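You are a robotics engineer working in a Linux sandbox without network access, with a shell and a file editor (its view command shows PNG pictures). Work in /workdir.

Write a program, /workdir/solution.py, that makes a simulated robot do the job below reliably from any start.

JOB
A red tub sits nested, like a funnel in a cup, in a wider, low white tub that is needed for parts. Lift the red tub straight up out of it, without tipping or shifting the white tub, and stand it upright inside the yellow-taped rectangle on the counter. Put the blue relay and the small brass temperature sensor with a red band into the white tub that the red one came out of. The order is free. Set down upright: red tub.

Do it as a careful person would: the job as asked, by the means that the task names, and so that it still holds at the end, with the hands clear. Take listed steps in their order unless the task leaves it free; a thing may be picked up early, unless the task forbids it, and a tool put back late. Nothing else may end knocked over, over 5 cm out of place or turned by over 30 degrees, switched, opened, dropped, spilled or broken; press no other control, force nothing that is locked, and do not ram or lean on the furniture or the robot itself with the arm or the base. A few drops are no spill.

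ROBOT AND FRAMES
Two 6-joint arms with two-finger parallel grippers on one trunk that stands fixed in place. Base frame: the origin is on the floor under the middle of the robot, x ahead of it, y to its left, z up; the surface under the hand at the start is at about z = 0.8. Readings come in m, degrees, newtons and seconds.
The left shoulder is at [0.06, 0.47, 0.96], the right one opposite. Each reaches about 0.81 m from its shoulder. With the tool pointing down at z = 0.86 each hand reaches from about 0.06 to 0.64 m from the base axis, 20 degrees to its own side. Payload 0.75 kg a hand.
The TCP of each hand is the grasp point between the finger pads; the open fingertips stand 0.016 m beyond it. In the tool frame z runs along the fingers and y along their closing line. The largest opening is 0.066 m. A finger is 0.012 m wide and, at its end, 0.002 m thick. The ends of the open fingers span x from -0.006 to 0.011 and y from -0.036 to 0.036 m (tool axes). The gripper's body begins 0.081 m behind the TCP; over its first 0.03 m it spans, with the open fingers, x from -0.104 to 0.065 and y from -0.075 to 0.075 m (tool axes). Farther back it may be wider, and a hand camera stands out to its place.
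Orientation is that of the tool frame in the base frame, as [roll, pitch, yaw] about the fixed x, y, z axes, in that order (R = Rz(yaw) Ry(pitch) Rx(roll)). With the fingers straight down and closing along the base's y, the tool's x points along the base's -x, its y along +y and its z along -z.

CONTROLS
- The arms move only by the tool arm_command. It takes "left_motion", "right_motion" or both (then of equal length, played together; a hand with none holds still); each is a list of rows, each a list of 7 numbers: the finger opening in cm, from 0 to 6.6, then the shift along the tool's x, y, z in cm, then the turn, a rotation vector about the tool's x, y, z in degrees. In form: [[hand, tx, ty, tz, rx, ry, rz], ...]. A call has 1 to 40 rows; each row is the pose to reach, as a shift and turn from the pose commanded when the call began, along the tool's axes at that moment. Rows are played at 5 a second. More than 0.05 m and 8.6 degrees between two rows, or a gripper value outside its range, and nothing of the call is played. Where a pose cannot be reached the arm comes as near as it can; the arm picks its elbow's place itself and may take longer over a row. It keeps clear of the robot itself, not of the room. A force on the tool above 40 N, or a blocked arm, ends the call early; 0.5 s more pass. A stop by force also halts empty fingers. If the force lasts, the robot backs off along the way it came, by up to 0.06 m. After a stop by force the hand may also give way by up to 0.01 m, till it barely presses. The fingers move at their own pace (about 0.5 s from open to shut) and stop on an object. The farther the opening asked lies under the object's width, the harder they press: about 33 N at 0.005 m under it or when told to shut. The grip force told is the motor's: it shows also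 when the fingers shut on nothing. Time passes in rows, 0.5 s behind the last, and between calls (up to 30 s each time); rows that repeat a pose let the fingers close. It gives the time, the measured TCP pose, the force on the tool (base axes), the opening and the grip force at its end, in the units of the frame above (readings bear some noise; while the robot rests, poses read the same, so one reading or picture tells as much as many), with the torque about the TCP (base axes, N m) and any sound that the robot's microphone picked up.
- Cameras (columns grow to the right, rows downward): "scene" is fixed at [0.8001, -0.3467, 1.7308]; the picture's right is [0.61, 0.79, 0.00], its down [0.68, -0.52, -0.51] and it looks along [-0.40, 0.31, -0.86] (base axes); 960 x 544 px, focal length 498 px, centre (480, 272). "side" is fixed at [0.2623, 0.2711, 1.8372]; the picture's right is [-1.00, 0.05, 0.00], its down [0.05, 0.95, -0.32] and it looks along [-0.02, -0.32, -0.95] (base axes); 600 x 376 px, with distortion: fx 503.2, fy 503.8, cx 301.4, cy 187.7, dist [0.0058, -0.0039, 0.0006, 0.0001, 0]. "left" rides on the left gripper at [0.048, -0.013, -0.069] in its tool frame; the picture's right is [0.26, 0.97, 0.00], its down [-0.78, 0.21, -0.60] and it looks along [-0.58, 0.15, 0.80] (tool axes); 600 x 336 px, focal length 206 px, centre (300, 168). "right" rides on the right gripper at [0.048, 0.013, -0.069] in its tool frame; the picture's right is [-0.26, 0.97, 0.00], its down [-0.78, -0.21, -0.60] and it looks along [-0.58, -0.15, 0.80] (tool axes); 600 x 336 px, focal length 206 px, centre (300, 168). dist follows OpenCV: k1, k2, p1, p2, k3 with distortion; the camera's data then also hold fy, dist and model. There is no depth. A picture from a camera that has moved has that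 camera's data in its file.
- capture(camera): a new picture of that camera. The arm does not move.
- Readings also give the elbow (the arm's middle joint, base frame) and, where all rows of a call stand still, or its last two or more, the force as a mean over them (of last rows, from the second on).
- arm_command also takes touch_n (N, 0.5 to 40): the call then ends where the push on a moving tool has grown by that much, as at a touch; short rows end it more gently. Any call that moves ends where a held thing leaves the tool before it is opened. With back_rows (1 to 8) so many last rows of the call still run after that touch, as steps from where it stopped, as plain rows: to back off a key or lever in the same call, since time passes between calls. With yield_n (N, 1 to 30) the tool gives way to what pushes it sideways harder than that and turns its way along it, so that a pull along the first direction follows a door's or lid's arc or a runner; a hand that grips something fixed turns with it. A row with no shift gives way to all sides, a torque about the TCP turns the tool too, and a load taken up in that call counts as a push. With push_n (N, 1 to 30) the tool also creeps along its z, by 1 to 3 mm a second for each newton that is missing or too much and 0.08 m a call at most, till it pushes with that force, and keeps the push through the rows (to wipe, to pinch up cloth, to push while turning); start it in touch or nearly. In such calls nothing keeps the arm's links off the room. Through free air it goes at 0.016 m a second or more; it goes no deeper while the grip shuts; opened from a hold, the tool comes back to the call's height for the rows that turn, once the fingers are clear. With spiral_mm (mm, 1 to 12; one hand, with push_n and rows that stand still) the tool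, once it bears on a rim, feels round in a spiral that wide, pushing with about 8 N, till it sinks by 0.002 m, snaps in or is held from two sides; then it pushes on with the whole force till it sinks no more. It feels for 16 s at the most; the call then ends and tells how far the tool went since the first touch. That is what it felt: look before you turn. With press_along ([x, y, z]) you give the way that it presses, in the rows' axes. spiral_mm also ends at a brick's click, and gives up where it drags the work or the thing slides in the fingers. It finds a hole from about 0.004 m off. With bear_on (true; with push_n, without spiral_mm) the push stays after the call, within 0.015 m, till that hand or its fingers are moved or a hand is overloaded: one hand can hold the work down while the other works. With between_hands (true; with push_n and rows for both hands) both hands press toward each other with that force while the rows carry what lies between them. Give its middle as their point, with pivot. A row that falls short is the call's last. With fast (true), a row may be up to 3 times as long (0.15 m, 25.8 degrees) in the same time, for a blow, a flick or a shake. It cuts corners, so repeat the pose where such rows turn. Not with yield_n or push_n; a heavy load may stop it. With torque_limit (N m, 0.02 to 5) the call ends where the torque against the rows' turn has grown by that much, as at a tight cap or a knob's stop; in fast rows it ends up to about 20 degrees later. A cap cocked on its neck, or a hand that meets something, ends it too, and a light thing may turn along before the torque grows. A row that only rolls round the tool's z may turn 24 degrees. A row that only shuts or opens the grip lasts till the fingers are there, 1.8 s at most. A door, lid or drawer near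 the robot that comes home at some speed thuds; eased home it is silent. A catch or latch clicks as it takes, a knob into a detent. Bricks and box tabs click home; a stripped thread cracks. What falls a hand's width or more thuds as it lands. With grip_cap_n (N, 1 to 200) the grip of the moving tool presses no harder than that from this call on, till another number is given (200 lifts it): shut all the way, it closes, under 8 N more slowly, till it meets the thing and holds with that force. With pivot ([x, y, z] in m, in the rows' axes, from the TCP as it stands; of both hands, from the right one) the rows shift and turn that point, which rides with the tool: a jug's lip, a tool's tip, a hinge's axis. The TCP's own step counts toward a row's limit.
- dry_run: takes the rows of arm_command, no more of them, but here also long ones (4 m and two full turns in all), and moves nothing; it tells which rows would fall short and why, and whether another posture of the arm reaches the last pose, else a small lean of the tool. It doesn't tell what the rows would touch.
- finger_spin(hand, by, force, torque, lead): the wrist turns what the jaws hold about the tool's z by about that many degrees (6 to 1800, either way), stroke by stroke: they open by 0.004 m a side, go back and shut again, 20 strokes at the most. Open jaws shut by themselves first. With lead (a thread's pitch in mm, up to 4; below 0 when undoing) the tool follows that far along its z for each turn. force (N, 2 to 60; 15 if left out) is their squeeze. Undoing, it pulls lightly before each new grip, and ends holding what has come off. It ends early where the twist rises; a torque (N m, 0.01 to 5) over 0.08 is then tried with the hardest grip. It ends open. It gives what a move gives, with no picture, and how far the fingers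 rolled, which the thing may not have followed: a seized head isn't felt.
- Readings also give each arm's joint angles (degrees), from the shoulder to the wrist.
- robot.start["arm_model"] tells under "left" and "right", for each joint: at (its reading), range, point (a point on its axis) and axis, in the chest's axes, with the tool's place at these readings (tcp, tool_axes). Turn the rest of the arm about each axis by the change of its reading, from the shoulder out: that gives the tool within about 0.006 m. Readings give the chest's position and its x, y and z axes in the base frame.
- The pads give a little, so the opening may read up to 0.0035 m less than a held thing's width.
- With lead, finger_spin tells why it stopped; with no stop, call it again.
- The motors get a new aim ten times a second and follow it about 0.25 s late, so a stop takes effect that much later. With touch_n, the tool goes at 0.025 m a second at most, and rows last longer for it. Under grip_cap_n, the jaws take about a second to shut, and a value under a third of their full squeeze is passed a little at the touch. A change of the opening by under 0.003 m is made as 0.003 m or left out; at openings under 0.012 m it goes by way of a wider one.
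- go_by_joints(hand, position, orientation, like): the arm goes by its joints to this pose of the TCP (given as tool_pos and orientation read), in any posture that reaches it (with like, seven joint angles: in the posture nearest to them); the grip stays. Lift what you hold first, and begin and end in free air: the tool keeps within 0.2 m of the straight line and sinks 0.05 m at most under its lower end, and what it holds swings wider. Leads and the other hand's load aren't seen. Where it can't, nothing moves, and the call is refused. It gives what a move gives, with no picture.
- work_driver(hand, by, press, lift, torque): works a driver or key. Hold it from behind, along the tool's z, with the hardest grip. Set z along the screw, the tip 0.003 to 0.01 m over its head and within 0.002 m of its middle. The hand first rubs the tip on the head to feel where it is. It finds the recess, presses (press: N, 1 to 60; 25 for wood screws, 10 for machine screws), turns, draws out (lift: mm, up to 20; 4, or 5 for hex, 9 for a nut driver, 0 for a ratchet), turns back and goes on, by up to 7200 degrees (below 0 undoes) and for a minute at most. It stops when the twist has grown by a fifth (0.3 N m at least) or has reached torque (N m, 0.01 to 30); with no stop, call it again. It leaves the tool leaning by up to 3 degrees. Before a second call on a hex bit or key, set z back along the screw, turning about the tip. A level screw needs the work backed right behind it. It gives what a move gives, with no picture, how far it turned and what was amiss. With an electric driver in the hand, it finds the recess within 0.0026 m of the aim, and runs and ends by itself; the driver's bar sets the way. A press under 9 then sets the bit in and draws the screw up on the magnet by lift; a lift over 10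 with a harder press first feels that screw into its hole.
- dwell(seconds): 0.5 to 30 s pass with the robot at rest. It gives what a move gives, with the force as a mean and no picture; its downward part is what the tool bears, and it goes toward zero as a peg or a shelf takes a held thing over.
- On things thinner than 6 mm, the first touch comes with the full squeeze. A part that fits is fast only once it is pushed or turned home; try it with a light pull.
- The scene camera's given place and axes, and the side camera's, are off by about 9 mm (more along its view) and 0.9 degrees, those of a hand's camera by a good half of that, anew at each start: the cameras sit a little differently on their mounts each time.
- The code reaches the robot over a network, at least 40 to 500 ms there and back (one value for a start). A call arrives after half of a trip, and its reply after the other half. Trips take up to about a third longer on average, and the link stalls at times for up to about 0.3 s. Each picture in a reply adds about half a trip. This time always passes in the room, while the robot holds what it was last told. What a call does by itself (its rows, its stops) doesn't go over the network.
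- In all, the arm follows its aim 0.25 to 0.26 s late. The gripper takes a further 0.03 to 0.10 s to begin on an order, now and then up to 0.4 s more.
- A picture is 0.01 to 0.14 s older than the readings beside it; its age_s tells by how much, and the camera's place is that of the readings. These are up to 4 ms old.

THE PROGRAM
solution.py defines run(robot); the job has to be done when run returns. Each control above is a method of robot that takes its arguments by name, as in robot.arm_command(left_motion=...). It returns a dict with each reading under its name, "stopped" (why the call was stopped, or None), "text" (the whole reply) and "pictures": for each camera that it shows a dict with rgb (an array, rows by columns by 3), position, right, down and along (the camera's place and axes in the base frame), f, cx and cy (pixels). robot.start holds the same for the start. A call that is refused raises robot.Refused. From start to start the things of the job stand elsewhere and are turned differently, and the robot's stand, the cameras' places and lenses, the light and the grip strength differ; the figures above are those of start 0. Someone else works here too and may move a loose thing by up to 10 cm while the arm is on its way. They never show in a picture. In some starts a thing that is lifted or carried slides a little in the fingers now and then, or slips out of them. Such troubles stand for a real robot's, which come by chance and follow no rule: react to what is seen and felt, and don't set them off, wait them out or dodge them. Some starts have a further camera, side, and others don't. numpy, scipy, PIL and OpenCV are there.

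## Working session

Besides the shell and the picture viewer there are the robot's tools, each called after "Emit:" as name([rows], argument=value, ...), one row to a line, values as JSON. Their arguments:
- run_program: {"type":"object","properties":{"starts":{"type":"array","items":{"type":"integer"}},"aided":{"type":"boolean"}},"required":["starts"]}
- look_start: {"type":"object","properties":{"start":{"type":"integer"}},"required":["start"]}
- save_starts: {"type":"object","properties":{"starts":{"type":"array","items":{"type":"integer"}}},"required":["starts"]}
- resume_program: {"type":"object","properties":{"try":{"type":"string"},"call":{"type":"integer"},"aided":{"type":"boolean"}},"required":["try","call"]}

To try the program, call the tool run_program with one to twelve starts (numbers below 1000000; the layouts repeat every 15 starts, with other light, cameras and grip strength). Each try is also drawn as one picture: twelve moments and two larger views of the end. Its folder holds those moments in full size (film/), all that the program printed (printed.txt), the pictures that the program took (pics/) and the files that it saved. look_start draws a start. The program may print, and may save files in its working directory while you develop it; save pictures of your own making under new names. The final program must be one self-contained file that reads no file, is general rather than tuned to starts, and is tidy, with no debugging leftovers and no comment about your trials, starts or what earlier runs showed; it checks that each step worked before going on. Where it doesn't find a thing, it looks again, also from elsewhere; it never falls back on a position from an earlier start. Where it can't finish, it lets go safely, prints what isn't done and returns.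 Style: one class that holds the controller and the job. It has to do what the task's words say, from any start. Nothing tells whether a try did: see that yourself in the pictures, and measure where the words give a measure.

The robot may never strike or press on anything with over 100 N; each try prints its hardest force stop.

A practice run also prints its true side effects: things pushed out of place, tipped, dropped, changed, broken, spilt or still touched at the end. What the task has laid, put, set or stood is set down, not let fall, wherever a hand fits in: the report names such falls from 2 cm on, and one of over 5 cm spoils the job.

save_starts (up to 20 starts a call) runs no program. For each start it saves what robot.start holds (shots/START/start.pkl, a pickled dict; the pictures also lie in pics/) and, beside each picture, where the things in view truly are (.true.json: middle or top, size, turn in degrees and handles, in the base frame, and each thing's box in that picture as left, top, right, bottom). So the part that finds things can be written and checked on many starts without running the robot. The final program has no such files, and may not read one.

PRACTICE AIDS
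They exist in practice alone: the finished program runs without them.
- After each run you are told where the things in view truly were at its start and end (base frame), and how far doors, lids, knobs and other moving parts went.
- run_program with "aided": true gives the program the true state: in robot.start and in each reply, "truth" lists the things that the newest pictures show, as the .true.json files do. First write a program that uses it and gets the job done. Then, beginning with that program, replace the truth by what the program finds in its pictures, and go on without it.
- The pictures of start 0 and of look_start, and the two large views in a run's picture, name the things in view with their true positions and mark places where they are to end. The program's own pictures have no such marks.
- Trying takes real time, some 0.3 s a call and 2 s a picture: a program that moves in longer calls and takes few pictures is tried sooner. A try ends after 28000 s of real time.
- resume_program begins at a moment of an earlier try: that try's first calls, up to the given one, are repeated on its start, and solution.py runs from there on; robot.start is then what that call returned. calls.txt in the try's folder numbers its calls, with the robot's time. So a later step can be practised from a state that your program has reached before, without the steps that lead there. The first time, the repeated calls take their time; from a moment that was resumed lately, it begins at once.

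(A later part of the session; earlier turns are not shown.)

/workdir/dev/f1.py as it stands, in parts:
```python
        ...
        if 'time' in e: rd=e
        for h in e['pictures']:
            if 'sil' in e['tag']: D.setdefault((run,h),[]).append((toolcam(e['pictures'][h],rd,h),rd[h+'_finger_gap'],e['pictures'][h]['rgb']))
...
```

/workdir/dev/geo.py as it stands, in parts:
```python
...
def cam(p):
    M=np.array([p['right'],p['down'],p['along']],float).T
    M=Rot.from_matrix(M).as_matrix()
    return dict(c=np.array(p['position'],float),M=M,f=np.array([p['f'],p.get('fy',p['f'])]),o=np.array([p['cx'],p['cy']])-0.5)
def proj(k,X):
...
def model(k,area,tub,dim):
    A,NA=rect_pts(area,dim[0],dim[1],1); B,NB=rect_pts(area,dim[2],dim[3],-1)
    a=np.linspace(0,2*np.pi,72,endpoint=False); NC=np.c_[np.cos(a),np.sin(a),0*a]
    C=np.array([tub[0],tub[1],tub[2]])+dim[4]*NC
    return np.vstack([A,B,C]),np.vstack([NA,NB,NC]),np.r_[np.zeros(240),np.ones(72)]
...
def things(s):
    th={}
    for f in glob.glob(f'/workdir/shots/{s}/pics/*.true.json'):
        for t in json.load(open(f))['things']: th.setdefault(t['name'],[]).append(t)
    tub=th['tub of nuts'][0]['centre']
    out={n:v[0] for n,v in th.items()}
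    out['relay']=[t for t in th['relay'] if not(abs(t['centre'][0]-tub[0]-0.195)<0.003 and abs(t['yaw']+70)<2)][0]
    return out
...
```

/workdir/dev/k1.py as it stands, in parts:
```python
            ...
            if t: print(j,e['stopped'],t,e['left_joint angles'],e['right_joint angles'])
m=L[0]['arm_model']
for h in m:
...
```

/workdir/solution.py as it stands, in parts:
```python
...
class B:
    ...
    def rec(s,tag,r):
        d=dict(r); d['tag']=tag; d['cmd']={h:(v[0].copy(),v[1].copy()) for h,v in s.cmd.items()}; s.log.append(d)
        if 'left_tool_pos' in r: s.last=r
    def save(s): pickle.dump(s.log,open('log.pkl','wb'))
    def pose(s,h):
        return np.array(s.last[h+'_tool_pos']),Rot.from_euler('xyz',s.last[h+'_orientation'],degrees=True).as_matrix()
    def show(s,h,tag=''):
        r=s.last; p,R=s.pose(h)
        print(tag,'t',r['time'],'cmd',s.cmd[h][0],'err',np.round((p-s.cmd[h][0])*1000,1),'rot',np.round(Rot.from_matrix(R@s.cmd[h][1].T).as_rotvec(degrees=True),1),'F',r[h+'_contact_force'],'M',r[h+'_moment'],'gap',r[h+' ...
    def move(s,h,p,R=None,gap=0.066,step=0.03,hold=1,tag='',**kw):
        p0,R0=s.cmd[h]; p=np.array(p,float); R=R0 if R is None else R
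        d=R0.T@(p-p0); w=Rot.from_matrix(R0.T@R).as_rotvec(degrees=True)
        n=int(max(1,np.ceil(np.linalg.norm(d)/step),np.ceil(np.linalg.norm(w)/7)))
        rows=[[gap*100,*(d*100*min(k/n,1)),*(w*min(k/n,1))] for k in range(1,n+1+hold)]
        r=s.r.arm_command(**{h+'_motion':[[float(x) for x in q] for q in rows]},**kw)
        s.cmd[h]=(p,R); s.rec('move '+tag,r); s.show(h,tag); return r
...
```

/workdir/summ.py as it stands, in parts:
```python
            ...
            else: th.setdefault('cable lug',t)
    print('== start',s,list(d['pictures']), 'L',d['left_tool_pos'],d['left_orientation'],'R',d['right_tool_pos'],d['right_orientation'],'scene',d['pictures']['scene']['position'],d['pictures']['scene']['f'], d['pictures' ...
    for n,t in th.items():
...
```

```bash
mkdir -p /workdir/src; cd /workdir; cat > src/a_head.py <<'E'
"""Lift the red tub out of the white one, stand it in the taped rectangle, and put the
blue relay and the temperature sensor into the white tub.

Lengths are in metres and angles in radians unless a name or a comment says otherwise.
"""
from types import SimpleNamespace

import cv2
import numpy as np
from scipy.ndimage import map_coordinates
from scipy.optimize import least_squares, minimize
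from scipy.spatial.transform import Rotation

HANDS = ("left", "right")
UP = np.array([0.0, 0.0, 1.0])
DEG = np.pi / 180

# The arm: waist, shoulder and elbow, then a spherical wrist.
UPPER_ARM = np.array([0.0596, 0.0, 0.3])
FOREARM = 0.3
WRIST_TO_TCP = 0.1998
JOINT_LOW = np.radians([-100, -60, 33, -110, 14, -168])
JOINT_HIGH = np.radians([100, 66, 165, 110, 120, 168])
# How far friction leaves each joint from its aim while it turns forward and backward.
LAG_FORWARD = np.radians([-0.15, -0.8, -0.5, -0.1, -0.27, -0.15])
LAG_BACKWARD = np.radians([0.2, 1.2, 0.6, 0.1, 0.27, 0.15])

# The fingers, in the tool frame, with y counted outward from half the opening.
WIDE_OPEN = 0.066
TIP = np.array([0.0023, 0.0, 0.016])
FINGER_EDGES = np.array([[[7.1, 1.7, 16.0], [14.5, 18.0, -20.7]],
                         [[-23.3, 5.8, -40.7], [-2.6, 0.0, 16.0]],
                         [[-2.6, 0.0, 16.0], [7.1, 0.0, 16.0]]]) / 1000
FINGER = np.array([[[-2.6, 0, 16], [7.1, 0, 16], [7.1, 1.7, 16], [-2.6, 1.7, 16]],
                   [[-27.4, 7, -52], [20.8, 7, -52], [20.8, 32, -52], [-27.4, 32, -52]]]) / 1000

# The things of the job.
COUNTER = 0.8
TAPE_HALF = np.array([0.125, 0.09])
TAPE_WIDTH = 0.01
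RED_RADIUS, RED_HEIGHT, RED_WALL = 0.037, 0.085, 0.002
WHITE_RADIUS, WHITE_FOOT, WHITE_HEIGHT, WHITE_FLOOR = 0.049, 0.043, 0.067, 0.004


class TubJob:
    """The controller of both arms and the job that it does."""

    def __init__(self, robot):
        self.robot = robot
        self.reading = robot.start
        self.arms = {}
        for hand in HANDS:
            shoulder = np.add(robot.start["chest position"], robot.start["arm_model"][hand]["point"][1])
            self.arms[hand] = SimpleNamespace(
                shoulder=shoulder, opening=WIDE_OPEN, aim=None, calibrated=False,
                lag_forward=LAG_FORWARD.copy(), lag_backward=LAG_BACKWARD.copy(),
                # Joint offsets (6), shift of the base (3), camera mount (6), edge blur (1).
                errors=np.zeros(16), finger_edges=[], tape_edges=[])
            self.arms[hand].aim = self.read_joints(hand)
        self.fixed = {name: np.zeros(7) for name in robot.start["pictures"] if name not in HANDS}
        self.tape = None
        self.places = {}

    # ------------------------------------------------------------------ geometry

    @staticmethod
    def turn(vector):
        """The rotation matrix of a rotation vector."""
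        return cv2.Rodrigues(np.array(vector, float))[0]

    @staticmethod
    def heading(angle):
        return np.array([np.cos(angle), np.sin(angle), 0.0])

    @classmethod
    def pointing(cls, yaw, lean=(0.0, 0.0)):
        """Tool axes with the fingers down and the camera facing yaw, the tips leaning along lean."""
        return cls.turn([lean[1], -lean[0], 0]) @ cls.turn(UP * yaw) @ np.diag([-1.0, 1.0, -1.0])

    @classmethod
    def placed(cls, points, place):
        """Points of a thing in the base frame, for its place (x, y, z of its foot, yaw)."""
        return points @ cls.turn(UP * place[3]).T + place[:3]

    @staticmethod
    def ring(radius, height, count=48):
        angles = np.arange(count) * 2 * np.pi / count
        return np.c_[radius * np.cos(angles), radius * np.sin(angles), np.full(count, height)]

    # ---------------------------------------------------------------- kinematics

    def forward(self, hand, q):
        axes = self.turn([0, 0, q[0]]) @ self.turn([0, q[1], 0])
        point = self.arms[hand].shoulder + axes @ UPPER_ARM
        axes = axes @ self.turn([0, q[2], 0])
        point = point + axes[:, 2] * FOREARM
        axes = axes @ self.turn([0, 0, q[3]]) @ self.turn([0, q[4], 0]) @ self.turn([0, 0, q[5]])
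        return point + axes[:, 2] * WRIST_TO_TCP, axes

    def inverse(self, hand, point, axes):
        wrist = point - axes[:, 2] * WRIST_TO_TCP - self.arms[hand].shoulder
        upper, crank = np.linalg.norm(UPPER_ARM), np.arctan2(UPPER_ARM[0], UPPER_ARM[2])
        bend = np.arccos(np.clip((wrist @ wrist - upper**2 - FOREARM**2) / (2 * upper * FOREARM), -1, 1))
        waist = np.arctan2(wrist[1], wrist[0])
        shoulder = (np.arctan2(np.hypot(*wrist[:2]), wrist[2]) - crank
                    - np.arctan2(FOREARM * np.sin(bend), upper + FOREARM * np.cos(bend)))
        rest = (self.turn([0, 0, waist]) @ self.turn([0, shoulder + bend + crank, 0])).T @ axes
        return np.array([waist, shoulder, bend + crank, np.arctan2(rest[1, 2], rest[0, 2]),
                         np.arccos(np.clip(rest[2, 2], -1, 1)), np.arctan2(rest[2, 1], -rest[2, 0])])

    def read_joints(self, hand):
        axes = Rotation.from_euler("xyz", self.reading[hand + "_orientation"], degrees=True).as_matrix()
        return self.inverse(hand, np.array(self.reading[hand + "_tool_pos"]), axes)

    def true_pose(self, hand, q=None, errors=None):
        """Where the tool truly is at these joint readings, by the arm's calibration."""
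        q = self.read_joints(hand) if q is None else q
        errors = self.arms[hand].errors if errors is None else errors
        point, axes = self.forward(hand, q + errors[:6])
        return point + errors[6:9], axes

    def joints_for(self, hand, point, axes):
        errors = self.arms[hand].errors
        return self.inverse(hand, point - errors[6:9], axes) - errors[:6]

    def reaches(self, hand, point, axes, margin=0.0):
        q = self.joints_for(hand, point, axes)
        return bool(np.all(q >= JOINT_LOW + margin) and np.all(q <= JOINT_HIGH - margin))

    def bearing(self, hand, point):
        """The direction from a hand's shoulder to a point."""
        way = point[:2] - self.arms[hand].shoulder[:2]
        return np.arctan2(way[1], way[0])

    def within_reach(self, hand, point, axes):
        """These tool axes, leant outward by as little as it takes to reach the point."""
        outward = np.cross(self.heading(self.bearing(hand, point)), UP)
        for lean in np.arange(0, 62, 2) * DEG:
            leant = self.turn(outward * lean) @ axes
            if self.reaches(hand, point, leant):
                return leant
        raise RuntimeError(f"the {hand} hand does not reach {np.round(point, 3)}")

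    # -------------------------------------------------------------------- motion

    def call(self, control, **arguments):
        reply = getattr(self.robot, control)(**arguments)
        if "time" in reply:
            self.reading = reply
        return reply

    def gap(self, hand):
        return self.reading[hand + "_finger_gap"]

    def play(self, hand, path, learn=True):
        """Follow a path of joint angles, aiming each joint past its goal by what friction takes."""
        arm = self.arms[hand]
        start = reached = self.read_joints(hand)
        lag, way = start - arm.aim, np.zeros(6)
        for first in range(0, len(path), 40):
            origin, axes = self.forward(hand, arm.aim)
            rows = []
            for q in path[first:first + 40]:
                moves = abs(q - reached) > 0.06 * DEG
                way = np.where(moves, np.sign(q - reached), way)
                lag = np.where(moves, np.where(way > 0, arm.lag_forward, arm.lag_backward), lag)
                reached = np.where(moves, q, reached)
                point, goal = self.forward(hand, q - lag)
                rows.append(np.r_[arm.opening * 100, (point - origin) @ axes * 100,
                                  Rotation.from_matrix(axes.T @ goal).as_rotvec(degrees=True)].tolist())
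            reply = self.call("arm_command", **{hand + "_motion": rows})
            arm.aim = q - lag
            if reply["stopped"] or np.max(abs(self.read_joints(hand) - q)) > 3 * DEG:
                arm.aim = self.read_joints(hand)
                return False
        if learn:
            miss = np.clip(self.read_joints(hand) - q, -0.5 * DEG, 0.5 * DEG)
            arm.lag_forward += 0.6 * miss * (way > 0)
            arm.lag_backward += 0.6 * miss * (way < 0)
        return True

    def move(self, hand, point, axes, speed=0.1, straight=True, learn=True):
        """Ease the tool to a pose, in a straight line or else by its joints. False if it was stopped."""
        start, goal = self.read_joints(hand), self.joints_for(hand, point, axes)
        origin, origin_axes = self.true_pose(hand)
        swing = Rotation.from_matrix(axes @ origin_axes.T).as_rotvec()
        count = 2 + int(max(np.linalg.norm(point - origin) / (0.2 * speed), np.max(abs(goal - start)) / (3.2 * DEG),
                            np.linalg.norm(swing) / (3.2 * DEG)))
        shares = np.r_[0.5 - 0.5 * np.cos(np.pi * np.arange(1, count + 1) / count), 1]
        if straight:
            path = [self.joints_for(hand, origin + (point - origin) * share, self.turn(swing * share) @ origin_axes)
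                    for share in shares]
        else:
            path = [start + (goal - start) * share for share in shares]
        return self.play(hand, path, learn)

    def settle(self, hand, point, axes, speed=0.06, within=0.0015):
        """Move to a pose and take up what is left of the way."""
        for _ in range(3):
            if not self.move(hand, point, axes, speed):
                return False
            if np.linalg.norm(self.true_pose(hand)[0] - point) < within:
                break
        return True

    def set_fingers(self, hand, opening):
        self.arms[hand].opening = opening
        self.call("arm_command", **{hand + "_motion": [[opening * 100, 0, 0, 0, 0, 0, 0]] * 4})

    def park(self, hand):
        point = self.arms[hand].shoulder + [0.26, 0.0, 0.1]
        self.move(hand, point, self.pointing(0.0), 0.13, straight=False)

    # ------------------------------------------------------------------- cameras

    def look(self, name):
        """A new picture with its camera; a hand camera's place is kept in the tool frame too."""
        picture = self.call("capture", camera=name)["pictures"][name]
        axes = Rotation.from_matrix(np.array([picture[key] for key in ("right", "down", "along")]).T).as_matrix()
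        view = SimpleNamespace(name=name, rgb=np.asarray(picture["rgb"], np.float32),
                               focal=np.array([picture["f"], picture.get("fy", picture["f"])]),
                               centre=np.array([picture["cx"], picture["cy"]]) - 0.5,
                               given=(np.array(picture["position"], float), axes))
        if name in HANDS:
            view.joints, view.gap = self.read_joints(name), self.gap(name)
            point, tool = self.forward(name, view.joints)
            view.given = ((view.given[0] - point) @ tool, tool.T @ axes)
        view.pose = self.camera_pose(view)
        return view

    def mount(self, view, errors):
        return view.given[0] + errors[:3], self.turn(errors[3:6]) @ view.given[1]

    def camera_pose(self, view, errors=None):
        if view.name not in HANDS:
            return self.mount(view, self.fixed[view.name] if errors is None else errors)
        errors = self.arms[view.name].errors if errors is None else errors
        point, tool = self.true_pose(view.name, view.joints, errors)
        place, axes = self.mount(view, errors[9:15])
        return point + tool @ place, tool @ axes

    @staticmethod
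    def project(view, points, pose=None):
        place, axes = view.pose if pose is None else pose
        local = (points - place) @ axes
        return local[..., :2] / np.maximum(local[..., 2:], 0.004) * view.focal + view.centre

    @staticmethod
    def on_level(view, pixels, height):
        """Where the rays through these pixels come down to a height."""
        place, axes = view.pose
        rays = (pixels - view.centre) / view.focal @ axes.T[:2] + axes[:, 2]
        return place + rays * (height - place[2]) / np.minimum(rays[..., 2:], -0.01)

    @staticmethod
    def sample(image, pixels):
        return map_coordinates(image, [pixels[..., 1], pixels[..., 0]], order=1, mode="nearest")

    @classmethod
    def find_edges(cls, image, pixels, normals, reach, contrast):
        """The steepest fall of the image along each normal, and whether there is a clear one."""
        steps = np.arange(-reach - 1, reach + 1.01, 0.25)
        profile = cls.sample(image, pixels[:, None] + steps[:, None] * normals[:, None])
        fall, steps = profile[:, :-8] - profile[:, 8:], steps[4:-4]
        best, peak = steps[fall.argmax(1)], fall.max(1)
        weight = np.maximum(fall - 0.6 * peak[:, None], 0) * (abs(steps - best[:, None]) < 2.1) + 1e-9
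        shift = (weight * steps).sum(1) / weight.sum(1)
        inside = np.all((pixels > 3) & (pixels < np.array(image.shape[::-1]) - 4), axis=1)
        return pixels + shift[:, None] * normals, inside & (peak > contrast) & (abs(best) < reach)

    def normals(self, view, points, tangents, pose=None):
        along = self.project(view, points + 1e-4 * tangents, pose) - self.project(view, points, pose)
        return along[:, ::-1] * [-1, 1] / (np.linalg.norm(along, axis=1, keepdims=True) + 1e-12)

    def unhidden(self, view):
        """1 where the picture is not covered by the hand's own fingers."""
        covered = np.zeros(view.rgb.shape[:2], np.uint8)
        if view.name in HANDS:
            pose = self.mount(view, self.arms[view.name].errors[9:15])
            finger = np.vstack([*FINGER, FINGER[1] + [0.002, 0, -0.015]]) + [0, view.gap / 2, 0]
            for side in (-1, 1):
                corners = self.project(view, finger * [1, side, 1], pose)
                cv2.fillConvexPoly(covered, cv2.convexHull(np.int32(np.round(corners))), 1)
        return 1 - np.float32(cv2.dilate(covered, np.ones((7, 7), np.uint8)))

    @staticmethod
    def coloured(view, hue, spread, saturation, value):
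        """Pixels within spread of a hue (degrees), at least so saturated and so bright."""
        hsv = cv2.cvtColor(view.rgb / 255, cv2.COLOR_RGB2HSV)
        off = abs((hsv[..., 0] - hue + 180) % 360 - 180)
        return np.uint8((off < spread) & (hsv[..., 1] > saturation) & (hsv[..., 2] > value))

    @staticmethod
    def blobs(mask, smallest):
        """The pixels (column, row) of each connected patch of a mask."""
        count, labels, stats, _ = cv2.connectedComponentsWithStats(mask)
        return [np.argwhere(labels == label)[:, ::-1].astype(float)
                for label in range(1, count) if stats[label, cv2.CC_STAT_AREA] >= smallest]

    # --------------------------------------------------------------- calibration

    def tape_pixels(self, view):
        return self.coloured(view, 50, 16, 0.45, 0.35)

    def tape_distance(self, points, tape):
        """Signed distance of points on the counter from the middle line of the tape."""
        local = (points - tape[:3]) @ self.turn(UP * tape[3])
        return np.max(abs(local[..., :2]) - (TAPE_HALF - TAPE_WIDTH / 2), axis=-1)

    def find_tape(self, view):
        """The place of the taped rectangle, or None."""
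        best, best_count = None, 0
        patches = [self.on_level(view, blob, COUNTER) for blob in self.blobs(self.tape_pixels(view), 30)]
        patches = [patch for patch in patches if 0.1 < np.ptp(patch, axis=0).max() < 0.36]
        for index, patch in enumerate(patches):
            for other in patches[index:]:
                points = patch if other is patch else np.vstack([patch, other])
                middle, size, angle = cv2.minAreaRect(np.float32(points[:, :2]))
                tape = np.r_[middle, COUNTER, (angle + 90 * (size[0] < size[1])) * DEG]
                near = abs(self.tape_distance(points, tape)) < 0.015
                fits = np.all(abs(np.sort(size)[::-1] / (2 * TAPE_HALF) - 1) < 0.15) and near.mean() > 0.75
                if fits and near.sum() > best_count:
                    best, best_count = tape, near.sum()
        return best

    def tape_outline(self):
        """Points and tangents along the outer and inner edge of the tape."""
        points, tangents = [], []
        for half, sense in ((TAPE_HALF, 1), (TAPE_HALF - TAPE_WIDTH, -1)):
            corners = self.placed(np.array([[1, 1, 0], [-1, 1, 0], [-1, -1, 0], [1, -1, 0]]) * [*half, 0], self.tape)
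            for first, second in zip(corners, np.roll(corners, -1, axis=0)):
                points.append(first + (second - first) * np.linspace(0.08, 0.92, 20)[:, None])
                tangents.append(np.tile(sense * (second - first) / np.linalg.norm(second - first), (20, 1)))
        return np.vstack(points), np.vstack(tangents)

    def measure_tape(self, view):
        """The tape's edges in a picture as (view, points, pixels, normals), or None if too little shows."""
        pixels = np.argwhere(self.tape_pixels(view))[:, ::-1].astype(float)
        pixels = pixels[abs(self.tape_distance(self.on_level(view, pixels, COUNTER), self.tape)) < 0.07]
        if len(pixels) < 100:
            return None
        pixels = pixels[::1 + len(pixels) // 600]
        trial = SimpleNamespace(**vars(view))

        def shifted(change):
            return view.pose[0] + change[:3], self.turn(change[3:]) @ view.pose[1]

        def off_tape(change):
            trial.pose = shifted(change)
            distance = self.tape_distance(self.on_level(trial, pixels, COUNTER), self.tape)
            return np.r_[np.arctan(distance / scale), change[:3] / 0.01, change[3:] / 0.1]

        change = np.zeros(6)
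        for scale in (0.04, 0.015, 0.008):
            change = least_squares(off_tape, change, x_scale=0.01, max_nfev=25).x
        pose = shifted(change)
        points, tangents = self.tape_outline()
        expected, normals = self.project(view, points, pose), self.normals(view, points, tangents, pose)
        found, clear = self.find_edges(view.rgb @ np.float32([0.5, 0.5, -1]), expected, normals, 3, 25)
        clear &= self.sample(self.unhidden(view), found) > 0.99
        return (view, points[clear], found[clear], normals[clear]) if clear.sum() > 60 else None

    def edge_misfit(self, edges, pose, blur):
        """Softly limited distances in pixels between measured edges and their model."""
        view, points, pixels, normals = edges
        return np.arctan(((self.project(view, points, pose) - pixels) * normals).sum(1) + 100 * blur)

    def calibrate_fixed(self, view):
        """Line a fixed camera up with the tape."""
        edges = self.measure_tape(view)
        if edges is not None:
            spread = np.r_[[0.008] * 3, [0.7 * DEG] * 3, 0.01]
            self.fixed[view.name] = least_squares(
                lambda errors: np.r_[self.edge_misfit(edges, self.camera_pose(view, errors), errors[6]),
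                                     0.5 * errors / spread], np.zeros(7), x_scale=0.01).x
            view.pose = self.camera_pose(view)

    @staticmethod
    def finger_outline(gap):
        """Points and tangents along the edges by which the hand camera sees the fingers."""
        points, tangents = [], []
        for side in (-1, 1):
            for (first, second), shares in zip(FINGER_EDGES, (np.linspace(0.03, 0.8, 14), np.linspace(0, 0.97, 24),
                                                              np.linspace(0.2, 0.75, 4))):
                points.append((first + (second - first) * shares[:, None] + [0, gap / 2, 0]) * [1, side, 1])
                tangents.append(np.tile(side * (second - first) * [1, side, 1], (len(shares), 1)))
        return np.vstack(points), np.vstack(tangents)

    def measure_fingers(self, hand, views):
        """Find how the camera sits on its mount from the dark fingers' outline. False if it is unclear."""
        arm = self.arms[hand]
        shifts = np.mgrid[-14:15, -14:15, -14:15].reshape(3, -1).T / 1000
        score = np.zeros(len(shifts))
        for view in views:
            points, tangents = self.finger_outline(view.gap)
            normals = self.normals(view, points, tangents, view.given)
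            light = cv2.GaussianBlur(16 * np.sqrt(view.rgb.max(2) + 4), (0, 0), 1.5)
            pixels = self.project(view, points - shifts[:, None], view.given)
            step = self.sample(light, pixels - 3 * normals) - self.sample(light, pixels + 3 * normals)
            score += np.clip(step, -20, 60).mean(1)
        arm.errors[9:15] = np.r_[shifts[score.argmax()], 0, 0, 0]
        for reach in (7, 4, 3):
            arm.finger_edges, shares = [], []
            for view in views:
                pose = self.mount(view, arm.errors[9:15])
                points, tangents = self.finger_outline(view.gap)
                normals = self.normals(view, points, tangents, pose)
                found, clear = self.find_edges(view.rgb.mean(2), self.project(view, points, pose), normals, reach, 10)
                arm.finger_edges.append((view, points[clear], found[clear], normals[clear]))
                shares.append(clear.mean())
            self.fit_arm(hand)
        return np.mean(shares) > 0.6

    def fit_arm(self, hand):
        """Fit the arm's errors to all edges of the fingers and the tape that its camera has measured."""
        arm = self.arms[hand]
        spread = np.r_[np.radians([1, 0.5, 0.5, 3, 3, 3]), 0.01, 0.01, 0.004, [0.005] * 3, [0.4 * DEG] * 3, 0.01]

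        def misfit(errors):
            fingers = [self.edge_misfit(edges, self.mount(edges[0], errors[9:15]), 0) for edges in arm.finger_edges]
            tape = [self.edge_misfit(edges, self.camera_pose(edges[0], errors), errors[15]) for edges in arm.tape_edges]
            return np.concatenate(fingers + tape + [0.5 * errors / spread])

        arm.errors = least_squares(misfit, arm.errors, x_scale=0.01, max_nfev=40).x

    def calibrate(self, hand):
        """Find the true pose of a hand and its camera from its own fingers and from the tape."""
        arm = self.arms[hand]
        inward = -np.sign(arm.shoulder[1])
        for bearing in (20 * DEG * inward, -10 * DEG * inward, 40 * DEG * inward):
            outward = self.heading(bearing)
            arm.opening = 0.03
            self.move(hand, arm.shoulder + 0.45 * outward + 0.17 * UP, self.pointing(bearing, 60 * DEG * outward),
                      0.13, straight=False)
            narrow = self.look(hand)
            self.set_fingers(hand, WIDE_OPEN)
            if self.measure_fingers(hand, [narrow, self.look(hand)]):
                break
        else:
            raise RuntimeError(f"the {hand} camera does not show its fingers")
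        bearing = self.bearing(hand, self.tape)
        distance = np.linalg.norm(self.tape[:2] - arm.shoulder[:2])
        for swing, yaw, height in ((0, 0, 0.28), (15, -40, 0.2), (-15, 40, 0.22), (25, -75, 0.17)):
            swing, yaw = (swing * DEG * inward, yaw * DEG * inward) if distance < 0.7 else (swing * DEG / 2 * inward, yaw * DEG / 3 * inward)
            outward = self.heading(bearing + swing)
            point = np.r_[arm.shoulder[:2], COUNTER + height] + min(distance - 0.1, 0.55) * outward
            self.move(hand, point, self.within_reach(hand, point, self.pointing(bearing + yaw)), 0.13, straight=False)
            edges = self.measure_tape(self.look(hand))
            if edges is not None:
                arm.tape_edges.append(edges)
                self.fit_arm(hand)
        if len(arm.tape_edges) < 2:
            raise RuntimeError(f"the {hand} camera does not find the taped rectangle")
        arm.calibrated = True
E
python3 - <<'E'
s=open('/workdir/src/a_head.py').read()
s=s.replace('''        return np.arctan(((self.project(view, points, pose) - pixels) * normals).sum(1) + 100 * blur)
''','''        miss = ((self.project(view, points, pose) - pixels) * normals).sum(1) + 100 * blur
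        return miss / (1 + 4 * miss**2) ** 0.25
''')
open('/workdir/src/a_head.py','w').write(s)
E
cat > dev/devlog.py <<'E'


import pickle, traceback, time as _time
np.set_printoptions(precision=4,suppress=True,linewidth=200)
class Dev(TubJob):
    def __init__(s,robot):
        s.log=[]; s.f=open('dev.txt','w'); s.tr=robot.start.get('truth'); s.n=0; s.views=[]
        super().__init__(robot)
    def say(s,*a): print(f'[{s.n} {s.reading["time"]:.0f}s]',*a,file=s.f,flush=True)
    def call(s,control,**kw):
        r=super().call(control,**kw); s.n+=1
        if r.get('truth'): s.tr=r['truth']
        if r.get('stopped'): s.say('STOPPED',r['stopped'])
        if 'sound' in r.get('text',''): s.say('TEXT',r['text'].split('chest axes')[-1][50:])
        s.log.append((control,kw,{k:v for k,v in r.items() if k!='pictures'}))
        return r
    def look(s,name):
        v=super().look(name); d=dict(vars(v)); d['rgb']=np.uint8(v.rgb); d['truth']=s.tr; d['n']=s.n
        d['errors']=s.arms[name].errors.copy() if name in HANDS else s.fixed[name].copy(); d['tape']=s.tape; d['places']=dict(s.places); s.views.append(d); return v
    def move(s,hand,point,axes,*a,**k):
        p0=s.true_pose(hand)[0]
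        r=super().move(hand,point,axes,*a,**k); p,R=s.true_pose(hand)
        s.say('  move',hand,point,'len',round(1000*np.linalg.norm(point-p0)),'miss',np.round((p-point)*1000,1),np.round(Rotation.from_matrix(R@axes.T).as_rotvec(degrees=True),1),'gap',s.gap(hand),'F',s.reading[hand+'_contact_force'],r); return r
    def thing(s,name,near=None):
        t=[x for x in s.tr if x['name']==name]
        if near is not None and t: t.sort(key=lambda x:np.linalg.norm(np.array(x['centre'][:2])-near[:2]))
        return t[0] if t else None
    def save(s): pickle.dump(dict(log=s.log,views=s.views,start={k:v for k,v in s.robot.start.items() if k!='pictures'},arms={h:s.arms[h].errors for h in HANDS},fixed=s.fixed,tape=s.tape),open('log.pkl','wb'))
E
cat > dev/e3.py <<'E'
def run(robot):
    j=Dev(robot)
    try:
        T0={n:j.thing(n,np.array([0.2,0.05])) for n in('tub of nuts','relay','temperature sensor','packing area')}
        v=j.look('scene'); j.tape=j.find_tape(v); j.say('tape',j.tape,T0['packing area']['top'])
        j.tape=np.r_[T0['packing area']['top'],np.pi/2]
        j.calibrate_fixed(v); j.say(j.fixed)
        j.park('left'); h='right'; j.calibrate(h); j.say(j.arms[h].errors*1000,[len(e[1]) for e in j.arms[h].tape_edges])
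        tub=np.r_[T0['tub of nuts']['centre'][:2],0.889]
        def st(tag):
            j.look(h); j.say(tag,[(n,{k:v for k,v in (j.thing(n) or {}).items() if k in('centre','tilt','yaw','foot_top_z')}) for n in('tub of nuts','plastic tub')],j.gap(h))
        yaw=j.bearing(h,tub); R=j.pointing(yaw)
        p=tub-R[:,1]*0.036-UP*0.018-R@TIP
        j.move(h,p+UP*0.08,R,straight=False); st('hover')
        j.arms[h].opening=0.024
        j.settle(h,p+UP*0.03,R); st('low')
        j.settle(h,p,R,0.03); st('in')
        j.set_fingers(h,0); st('shut')
        j.move(h,p+UP*0.02,R,0.02); st('lift')
        j.move(h,p+UP*0.09,R,0.04); st('lift'); j.look('scene')
        g=j.tape[:3]+[-0.025,-0.02,0.085]; R2=j.pointing(j.bearing(h,g)); p2=g-R2[:,1]*0.036-UP*0.018-R2@TIP
        j.move(h,p2+UP*0.09,R2,0.08); j.settle(h,p2+UP*0.02,R2); st('over')
        for dz in (0.01,0.005,0,-0.005):
            j.move(h,p2+UP*dz,R2,0.02,learn=False); st('dn')
        j.set_fingers(h,0.024); st('open')
        j.move(h,p2+UP*0.09,R2,0.05); st('up')
        for dz in (0.1,0.03):
            j.move(h,tub+UP*dz-j.heading(yaw)*0.03,j.within_reach(h,tub+UP*dz-j.heading(yaw)*0.03,R)); st('white')
        j.move(h,tub+UP*0.1-j.heading(yaw)*0.06,R)
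        j.park(h); j.look('scene'); j.look('side'); h='left'; j.calibrate(h); j.say(j.arms[h].errors*1000,[len(e[1]) for e in j.arms[h].tape_edges])
        for n in('relay','temperature sensor'):
            c=np.array(T0[n]['centre'])
            for dy,dz in((0,0.12),(60,0.1),(-60,0.06),(0,0.045),(0,0.13)):
                if n=='relay' and np.linalg.norm(c[:2]-tub[:2])<0.13: dz=max(dz,0.1)
                yaw=j.bearing(h,c)+dy*DEG; p=c+UP*dz-j.heading(yaw)*0.01
                j.move(h,p,j.within_reach(h,p,j.pointing(yaw)),straight=False)
                if dz!=0.13: j.look(h)
    except Exception: print(traceback.format_exc())
    finally: j.save()
E
cat src/a_head.py dev/devlog.py dev/e3.py > solution.py
```

```text
(no output)
```

Emit:
run_program(starts=[2,7], aided=true)

```text
start 2: the program ran to its end; ended at 0 s after 0 calls; force stops 0; side effects: none; picture: runs/004_start2/film.png
truly, at the start (base frame, m): tub of nuts middle [0.45, -0.1, 0.846], turned -90.0 degrees; packing area top [0.595, -0.26, 0.8], turned -90.0 degrees; relay middle [0.429, 0.139, 0.813], turned 99.0 degrees; plastic tub middle [0.45, -0.1, 0.833], turned -90.0 degrees; temperature sensor middle [0.306, 0.024, 0.809], turned 107.0 degrees; control module M 52 middle [0.585, 0.05, 0.813], turned -84.0 degrees; cable lug middle [0.572, 0.229, 0.815], turned 172.0 degrees; cable lug middle [0.568, 0.239, 0.807], turned 96.0 degrees; cable lug middle [0.56, 0.254, 0.811], turned -95.0 degrees; cable lug middle [0.561, 0.26, 0.808], turned -27.0 degrees; cable lug middle [0.579, 0.236, 0.807], turned 95.0 degrees; cable lug middle [0.566, 0.252, 0.804], turned -139.0 degrees; cable lug middle [0.589, 0.229, 0.811], turned 127.0 degrees; cable lug middle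 [0.575, 0.283, 0.812], turned 69.0 degrees; cable lug middle [0.596, 0.233, 0.804], turned -63.0 degrees; cable lug middle [0.586, 0.267, 0.807], turned -44.0 degrees
truly, at the end (base frame, m): tub of nuts middle [0.45, -0.1, 0.846], turned -90.0 degrees; packing area top [0.595, -0.26, 0.8], turned -90.0 degrees; relay middle [0.429, 0.139, 0.813], turned 99.0 degrees; plastic tub middle [0.45, -0.1, 0.833], turned -90.0 degrees; temperature sensor middle [0.306, 0.024, 0.809], turned 107.0 degrees; control module M 52 middle [0.585, 0.05, 0.813], turned -84.0 degrees; cable lug middle [0.572, 0.229, 0.815], turned 172.0 degrees; cable lug middle [0.568, 0.239, 0.807], turned 96.0 degrees; cable lug middle [0.56, 0.254, 0.811], turned -95.0 degrees; cable lug middle [0.561, 0.26, 0.808], turned -27.0 degrees; cable lug middle [0.579, 0.236, 0.807], turned 95.0 degrees; cable lug middle [0.566, 0.252, 0.804], turned -139.0 degrees; cable lug middle [0.589, 0.229, 0.811], turned 127.0 degrees; cable lug middle [0.575, 0.283, 0.812], turned 69.0 degrees; cable lug middle [0.596, 0.233, 0.804], turned -63.0 degrees; cable lug middle [0.586, 0.267, 0.807], turned -44.0 degrees
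Traceback (most recent call last):
  File "solution.py", line 487, in run
    T0={n:j.thing(n,np.array([0.2,0.05])) for n in('tub of nuts','relay','temperature sensor','packing area')}
          ~~~~~~~^^^^^^^^^^^^^^^^^^^^^^^^
  File "solution.py", line 481, in thing
    if near is not None and t: t.sort(key=lambda x:np.linalg.norm(np.array(x['centre'][:2])-near[:2]))
                               ~~~~~~^^^^^^^^^^^^^^^^^^^^^^^^^^^^^^^^^^^^^^^^^^^^^^^^^^^^^^^^^^^^^^^^^
  File "solution.py", line 481, in <lambda>
    if near is not None and t: t.sort(key=lambda x:np.linalg.norm(np.array(x['centre'][:2])-near[:2]))
                                                                           ~^^^^^^^^^^
KeyError: 'centre'

start 7: the program ran to its end; ended at 0 s after 0 calls; force stops 0; side effects: none; picture: runs/004_start7/film.png
truly, at the start (base frame, m): tub of nuts middle [0.4, -0.1, 0.846], turned -90.0 degrees; packing area top [0.545, -0.26, 0.8], turned -90.0 degrees; relay middle [0.388, 0.053, 0.813], turned -129.0 degrees; plastic tub middle [0.4, -0.1, 0.833], turned -90.0 degrees; temperature sensor middle [0.398, 0.123, 0.809], turned 62.0 degrees; control module M 52 middle [0.535, 0.05, 0.813], turned -84.0 degrees; cable lug middle [0.522, 0.229, 0.815], turned 172.0 degrees; cable lug middle [0.518, 0.239, 0.807], turned 96.0 degrees; cable lug middle [0.51, 0.254, 0.811], turned -95.0 degrees; cable lug middle [0.511, 0.26, 0.808], turned -27.0 degrees; cable lug middle [0.529, 0.236, 0.807], turned 95.0 degrees; cable lug middle [0.539, 0.229, 0.811], turned 127.0 degrees; cable lug middle [0.516, 0.252, 0.804], turned -139.0 degrees; cable lug middle [0.525, 0.283, 0.812], turned 69.0 degrees; cable lug middle [0.536, 0.267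, 0.807], turned -44.0 degrees; cable lug middle [0.565, 0.243, 0.81], turned 58.0 degrees
truly, at the end (base frame, m): tub of nuts middle [0.4, -0.1, 0.846], turned -90.0 degrees; packing area top [0.545, -0.26, 0.8], turned -90.0 degrees; relay middle [0.388, 0.053, 0.813], turned -129.0 degrees; plastic tub middle [0.4, -0.1, 0.833], turned -90.0 degrees; temperature sensor middle [0.398, 0.123, 0.809], turned 62.0 degrees; control module M 52 middle [0.535, 0.05, 0.813], turned -84.0 degrees; cable lug middle [0.522, 0.229, 0.815], turned 172.0 degrees; cable lug middle [0.518, 0.239, 0.807], turned 96.0 degrees; cable lug middle [0.51, 0.254, 0.811], turned -95.0 degrees; cable lug middle [0.511, 0.26, 0.808], turned -27.0 degrees; cable lug middle [0.529, 0.236, 0.807], turned 95.0 degrees; cable lug middle [0.539, 0.229, 0.811], turned 127.0 degrees; cable lug middle [0.516, 0.252, 0.804], turned -139.0 degrees; cable lug middle [0.525, 0.283, 0.812], turned 69.0 degrees; cable lug middle [0.536, 0.267, 0.807], turned -44.0 degrees; cable lug middle [0.565, 0.243, 0.81], turned 58.0 degrees
Traceback (most recent call last):
  File "solution.py", line 487, in run
    T0={n:j.thing(n,np.array([0.2,0.05])) for n in('tub of nuts','relay','temperature sensor','packing area')}
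          ~~~~~~~^^^^^^^^^^^^^^^^^^^^^^^^
  File "solution.py", line 481, in thing
    if near is not None and t: t.sort(key=lambda x:np.linalg.norm(np.array(x['centre'][:2])-near[:2]))
                               ~~~~~~^^^^^^^^^^^^^^^^^^^^^^^^^^^^^^^^^^^^^^^^^^^^^^^^^^^^^^^^^^^^^^^^^
  File "solution.py", line 481, in <lambda>
    if near is not None and t: t.sort(key=lambda x:np.linalg.norm(np.array(x['centre'][:2])-near[:2]))
                                                                           ~^^^^^^^^^^
KeyError: 'centre'
```

```bash
cd /workdir; sed -i "s/np.array(x\['centre'\]\[:2\])-near/np.array(x.get('centre',[0,0])[:2])-near/" dev/devlog.py; cat src/a_head.py dev/devlog.py dev/e3.py > solution.py
cat > dev/fake.py <<'E'
import pickle,sys,numpy as np
class Fake:
    class Refused(Exception): pass
    def __init__(s,n): s.start=pickle.load(open(f'/workdir/shots/{n}/start.pkl','rb'))
    def capture(s,camera): return dict(pictures={camera:s.start['pictures'][camera]},stopped=None)
E
cat > dev/t1.py <<'E'
import sys,time; sys.path[:0]=['dev','.']
from fake import *; from geo import things
from solution import *
for n in range(20):
    j=TubJob(Fake(n)); v=j.look('scene'); t=time.time(); j.tape=j.find_tape(v); j.calibrate_fixed(v); w=j.look('side'); t2=j.find_tape(w); j.calibrate_fixed(w)
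    print(n,np.round((j.tape[:2]-things(n)['packing area']['top'][:2])*1000),np.degrees(j.tape[3]).round(1),t2 is not None,j.measure_fingers('right',[j.look('right')]),np.round(j.arms['right'].errors[9:12]*1000,1),round(time.time()-t,1))
E
python3 dev/t1.py
```

```text
0 [-8.  9.] 90.5 True True [ 5.6  6.5 -6.7] 1.0
1 [-10. -16.] 90.0 True False [-2.9 -4.3  7.6] 0.9
2 [-13.   2.] 89.9 True True [-3.5  4.4  3.1] 0.9
3 [-12.  18.] 90.2 True False [  1.7  -4.8 -12.1] 0.7
4 [-7. 15.] 89.2 True True [-5.9  2.8 -0.7] 0.7
5 [-18. -13.] 89.7 False False [-4.6 -0.4 -1.3] 0.7
6 [-14.  -0.] 89.6 True True [-4.9 -3.   6.8] 0.7
7 [ 10. -10.] 89.0 True True [-0.7  8.5 -0.7] 0.7
8 [4. 2.] 90.2 True False [ 1.8  0.5 -2.1] 0.6
9 [-4. 14.] 90.2 True False [ 5.9  3.3 -0.2] 0.7
10 [-7. 24.] 90.6 True False [-7.8 -0.4  5.6] 0.8
11 [  5. -10.] 90.2 True False [-3.1 -6.1 -4.4] 0.8
12 [ -8. -13.] 90.0 True True [-1.1 -0.3  0. ] 0.7
13 [-17.  16.] 90.0 True False [-7.6  5.6  5.7] 0.8
14 [-9. -6.] 90.4 True False [-1.8  0.5 -6.3] 0.9
15 [ -7. -25.] 89.6 True True [-3.2 -1.5  8.9] 0.7
16 [-17.   3.] 89.9 True False [-4.4  2.2  2.9] 0.6
17 [12.  8.] 89.4 True False [-2.2  1.6 -3.2] 0.8
18 [-17.   1.] 90.3 True False [-1.4  2.8 20.3] 0.8
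19 [ 8. -1.] 89.7 True True [4.8 4.1 5.4] 0.8
```

Emit:
run_program(starts=[2,7], aided=true)

```text
start 2: the program ran to its end; ended at 185 s after 85 calls; force stops 0; side effects: none; picture: runs/005_start2/film.png
truly, at the start (base frame, m): tub of nuts middle [0.45, -0.1, 0.846], turned -90.0 degrees; packing area top [0.595, -0.26, 0.8], turned -90.0 degrees; relay middle [0.429, 0.139, 0.813], turned 99.0 degrees; plastic tub middle [0.45, -0.1, 0.833], turned -90.0 degrees; temperature sensor middle [0.306, 0.024, 0.809], turned 107.0 degrees; control module M 52 middle [0.585, 0.05, 0.813], turned -84.0 degrees; cable lug middle [0.572, 0.229, 0.815], turned 172.0 degrees; cable lug middle [0.568, 0.239, 0.807], turned 96.0 degrees; cable lug middle [0.56, 0.254, 0.811], turned -95.0 degrees; cable lug middle [0.561, 0.26, 0.808], turned -27.0 degrees; cable lug middle [0.579, 0.236, 0.807], turned 95.0 degrees; cable lug middle [0.566, 0.252, 0.804], turned -139.0 degrees; cable lug middle [0.589, 0.229, 0.811], turned 127.0 degrees; cable lug middle [0.575, 0.283, 0.812], turned 69.0 degrees; cable lug middle [0.596, 0.233, 0.804], turned -63.0 degrees; cable lug middle [0.586, 0.267, 0.807], turned -44.0 degrees
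truly, at the end (base frame, m): tub of nuts middle [0.57, -0.284, 0.843], turned -110.0 degrees; packing area top [0.595, -0.26, 0.8], turned -90.0 degrees; relay middle [0.429, 0.139, 0.813], turned 99.0 degrees; plastic tub middle [0.45, -0.101, 0.834], turned -90.0 degrees; temperature sensor middle [0.306, 0.024, 0.809], turned 107.0 degrees; control module M 52 middle [0.585, 0.05, 0.813], turned -84.0 degrees; cable lug middle [0.568, 0.239, 0.807], turned 96.0 degrees; cable lug middle [0.572, 0.229, 0.815], turned 172.0 degrees; cable lug middle [0.579, 0.236, 0.807], turned 95.0 degrees; cable lug middle [0.56, 0.254, 0.811], turned -95.0 degrees; cable lug middle [0.561, 0.26, 0.808], turned -27.0 degrees; cable lug middle [0.589, 0.229, 0.811], turned 127.0 degrees; cable lug middle [0.566, 0.252, 0.804], turned -139.0 degrees; goods-in pad middle [0.595, -0.47, 0.804], turned 180.0 degrees; relay middle [0.645, -0.093, 0.813], turned -70.0 degrees; cable lug middle [0.596, 0.233, 0.804], turned -63.0 degrees
truly, parts that move: right catch turns from 0 (shut) to 110 (open) degrees: 110 at the start, 110 to 110 on the way, 110 at the end; organiser lid turns from 0 (shut) to 140 (open) degrees: 147 at the start, 147 to 147 on the way, 147 at the end; left catch turns from 0 (shut) to 110 (open) degrees: 0 at the start, 0 to 110 on the way, 110 at the end; right catch turns from 0 (shut) to 110 (open) degrees: 0 at the start, 0 to 0 on the way, 0 at the end; organiser lid turns from 0 (shut) to 140 (open) degrees: -0 at the start, -0 to -0 on the way, -0 at the end; mailer tab turns from 0 (shut) to 150 (open) degrees: 0 at the start, 0 to 0 on the way, 0 at the end; mailer tuck flap turns from -17 (shut) to 90 (open) degrees: 0.5 at the start, 0.5 to 0.5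 on the way, 0.5 at the end; organiser lid turns from 0 (shut) to 140 (open) degrees: 147 at the start, 147 to 147 on the way, 147 at the end

start 7: the program ran to its end; ended at 172 s after 85 calls; force stops 0; side effects: none; picture: runs/005_start7/film.png
truly, at the start (base frame, m): tub of nuts middle [0.4, -0.1, 0.846], turned -90.0 degrees; packing area top [0.545, -0.26, 0.8], turned -90.0 degrees; relay middle [0.388, 0.053, 0.813], turned -129.0 degrees; plastic tub middle [0.4, -0.1, 0.833], turned -90.0 degrees; temperature sensor middle [0.398, 0.123, 0.809], turned 62.0 degrees; control module M 52 middle [0.535, 0.05, 0.813], turned -84.0 degrees; cable lug middle [0.522, 0.229, 0.815], turned 172.0 degrees; cable lug middle [0.518, 0.239, 0.807], turned 96.0 degrees; cable lug middle [0.51, 0.254, 0.811], turned -95.0 degrees; cable lug middle [0.511, 0.26, 0.808], turned -27.0 degrees; cable lug middle [0.529, 0.236, 0.807], turned 95.0 degrees; cable lug middle [0.539, 0.229, 0.811], turned 127.0 degrees; cable lug middle [0.516, 0.252, 0.804], turned -139.0 degrees; cable lug middle [0.525, 0.283, 0.812], turned 69.0 degrees; cable lug middle [0.536, 0.267, 0.807], turned -44.0 degrees; cable lug middle [0.565, 0.243, 0.81], turned 58.0 degrees
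truly, at the end (base frame, m): tub of nuts middle [0.521, -0.282, 0.843], turned -111.0 degrees; packing area top [0.545, -0.26, 0.8], turned -90.0 degrees; relay middle [0.388, 0.053, 0.813], turned -129.0 degrees; plastic tub middle [0.4, -0.1, 0.834], turned -90.0 degrees; temperature sensor middle [0.398, 0.123, 0.809], turned 62.0 degrees; control module M 52 middle [0.535, 0.05, 0.813], turned -84.0 degrees; cable lug middle [0.522, 0.229, 0.815], turned 172.0 degrees; cable lug middle [0.518, 0.239, 0.807], turned 96.0 degrees; cable lug middle [0.529, 0.236, 0.807], turned 95.0 degrees; cable lug middle [0.51, 0.254, 0.811], turned -95.0 degrees; cable lug middle [0.511, 0.26, 0.808], turned -27.0 degrees; cable lug middle [0.539, 0.229, 0.811], turned 127.0 degrees; cable lug middle [0.516, 0.252, 0.804], turned -139.0 degrees; cable lug middle [0.546, 0.233, 0.804], turned -63.0 degrees; cable lug middle [0.525, 0.283, 0.812], turned 69.0 degrees; cable lug middle [0.556, 0.229, 0.807], turned 174.0 degrees
truly, parts that move: right catch turns from 0 (shut) to 110 (open) degrees: 110 at the start, 110 to 110 on the way, 110 at the end; left catch turns from 0 (shut) to 110 (open) degrees: 0 at the start, 0 to 0 on the way, 0 at the end; organiser lid turns from 0 (shut) to 140 (open) degrees: 147 at the start, 147 to 147 on the way, 147 at the end; right catch turns from 0 (shut) to 110 (open) degrees: 0 at the start, 0 to 0 on the way, 0 at the end; organiser lid turns from 0 (shut) to 140 (open) degrees: -0 at the start, -0 to -0 on the way, -0 at the end; mailer tab turns from 0 (shut) to 150 (open) degrees: 0 at the start, 0 to 0 on the way, 0 at the end; mailer tuck flap turns from -17 (shut) to 90 (open) degrees: 0.5 at the start, 0.5 to 0.5 on the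 way, 0.5 at the end; organiser lid turns from 0 (shut) to 140 (open) degrees: 147 at the start, 147 to 147 on the way, 147 at the end
```

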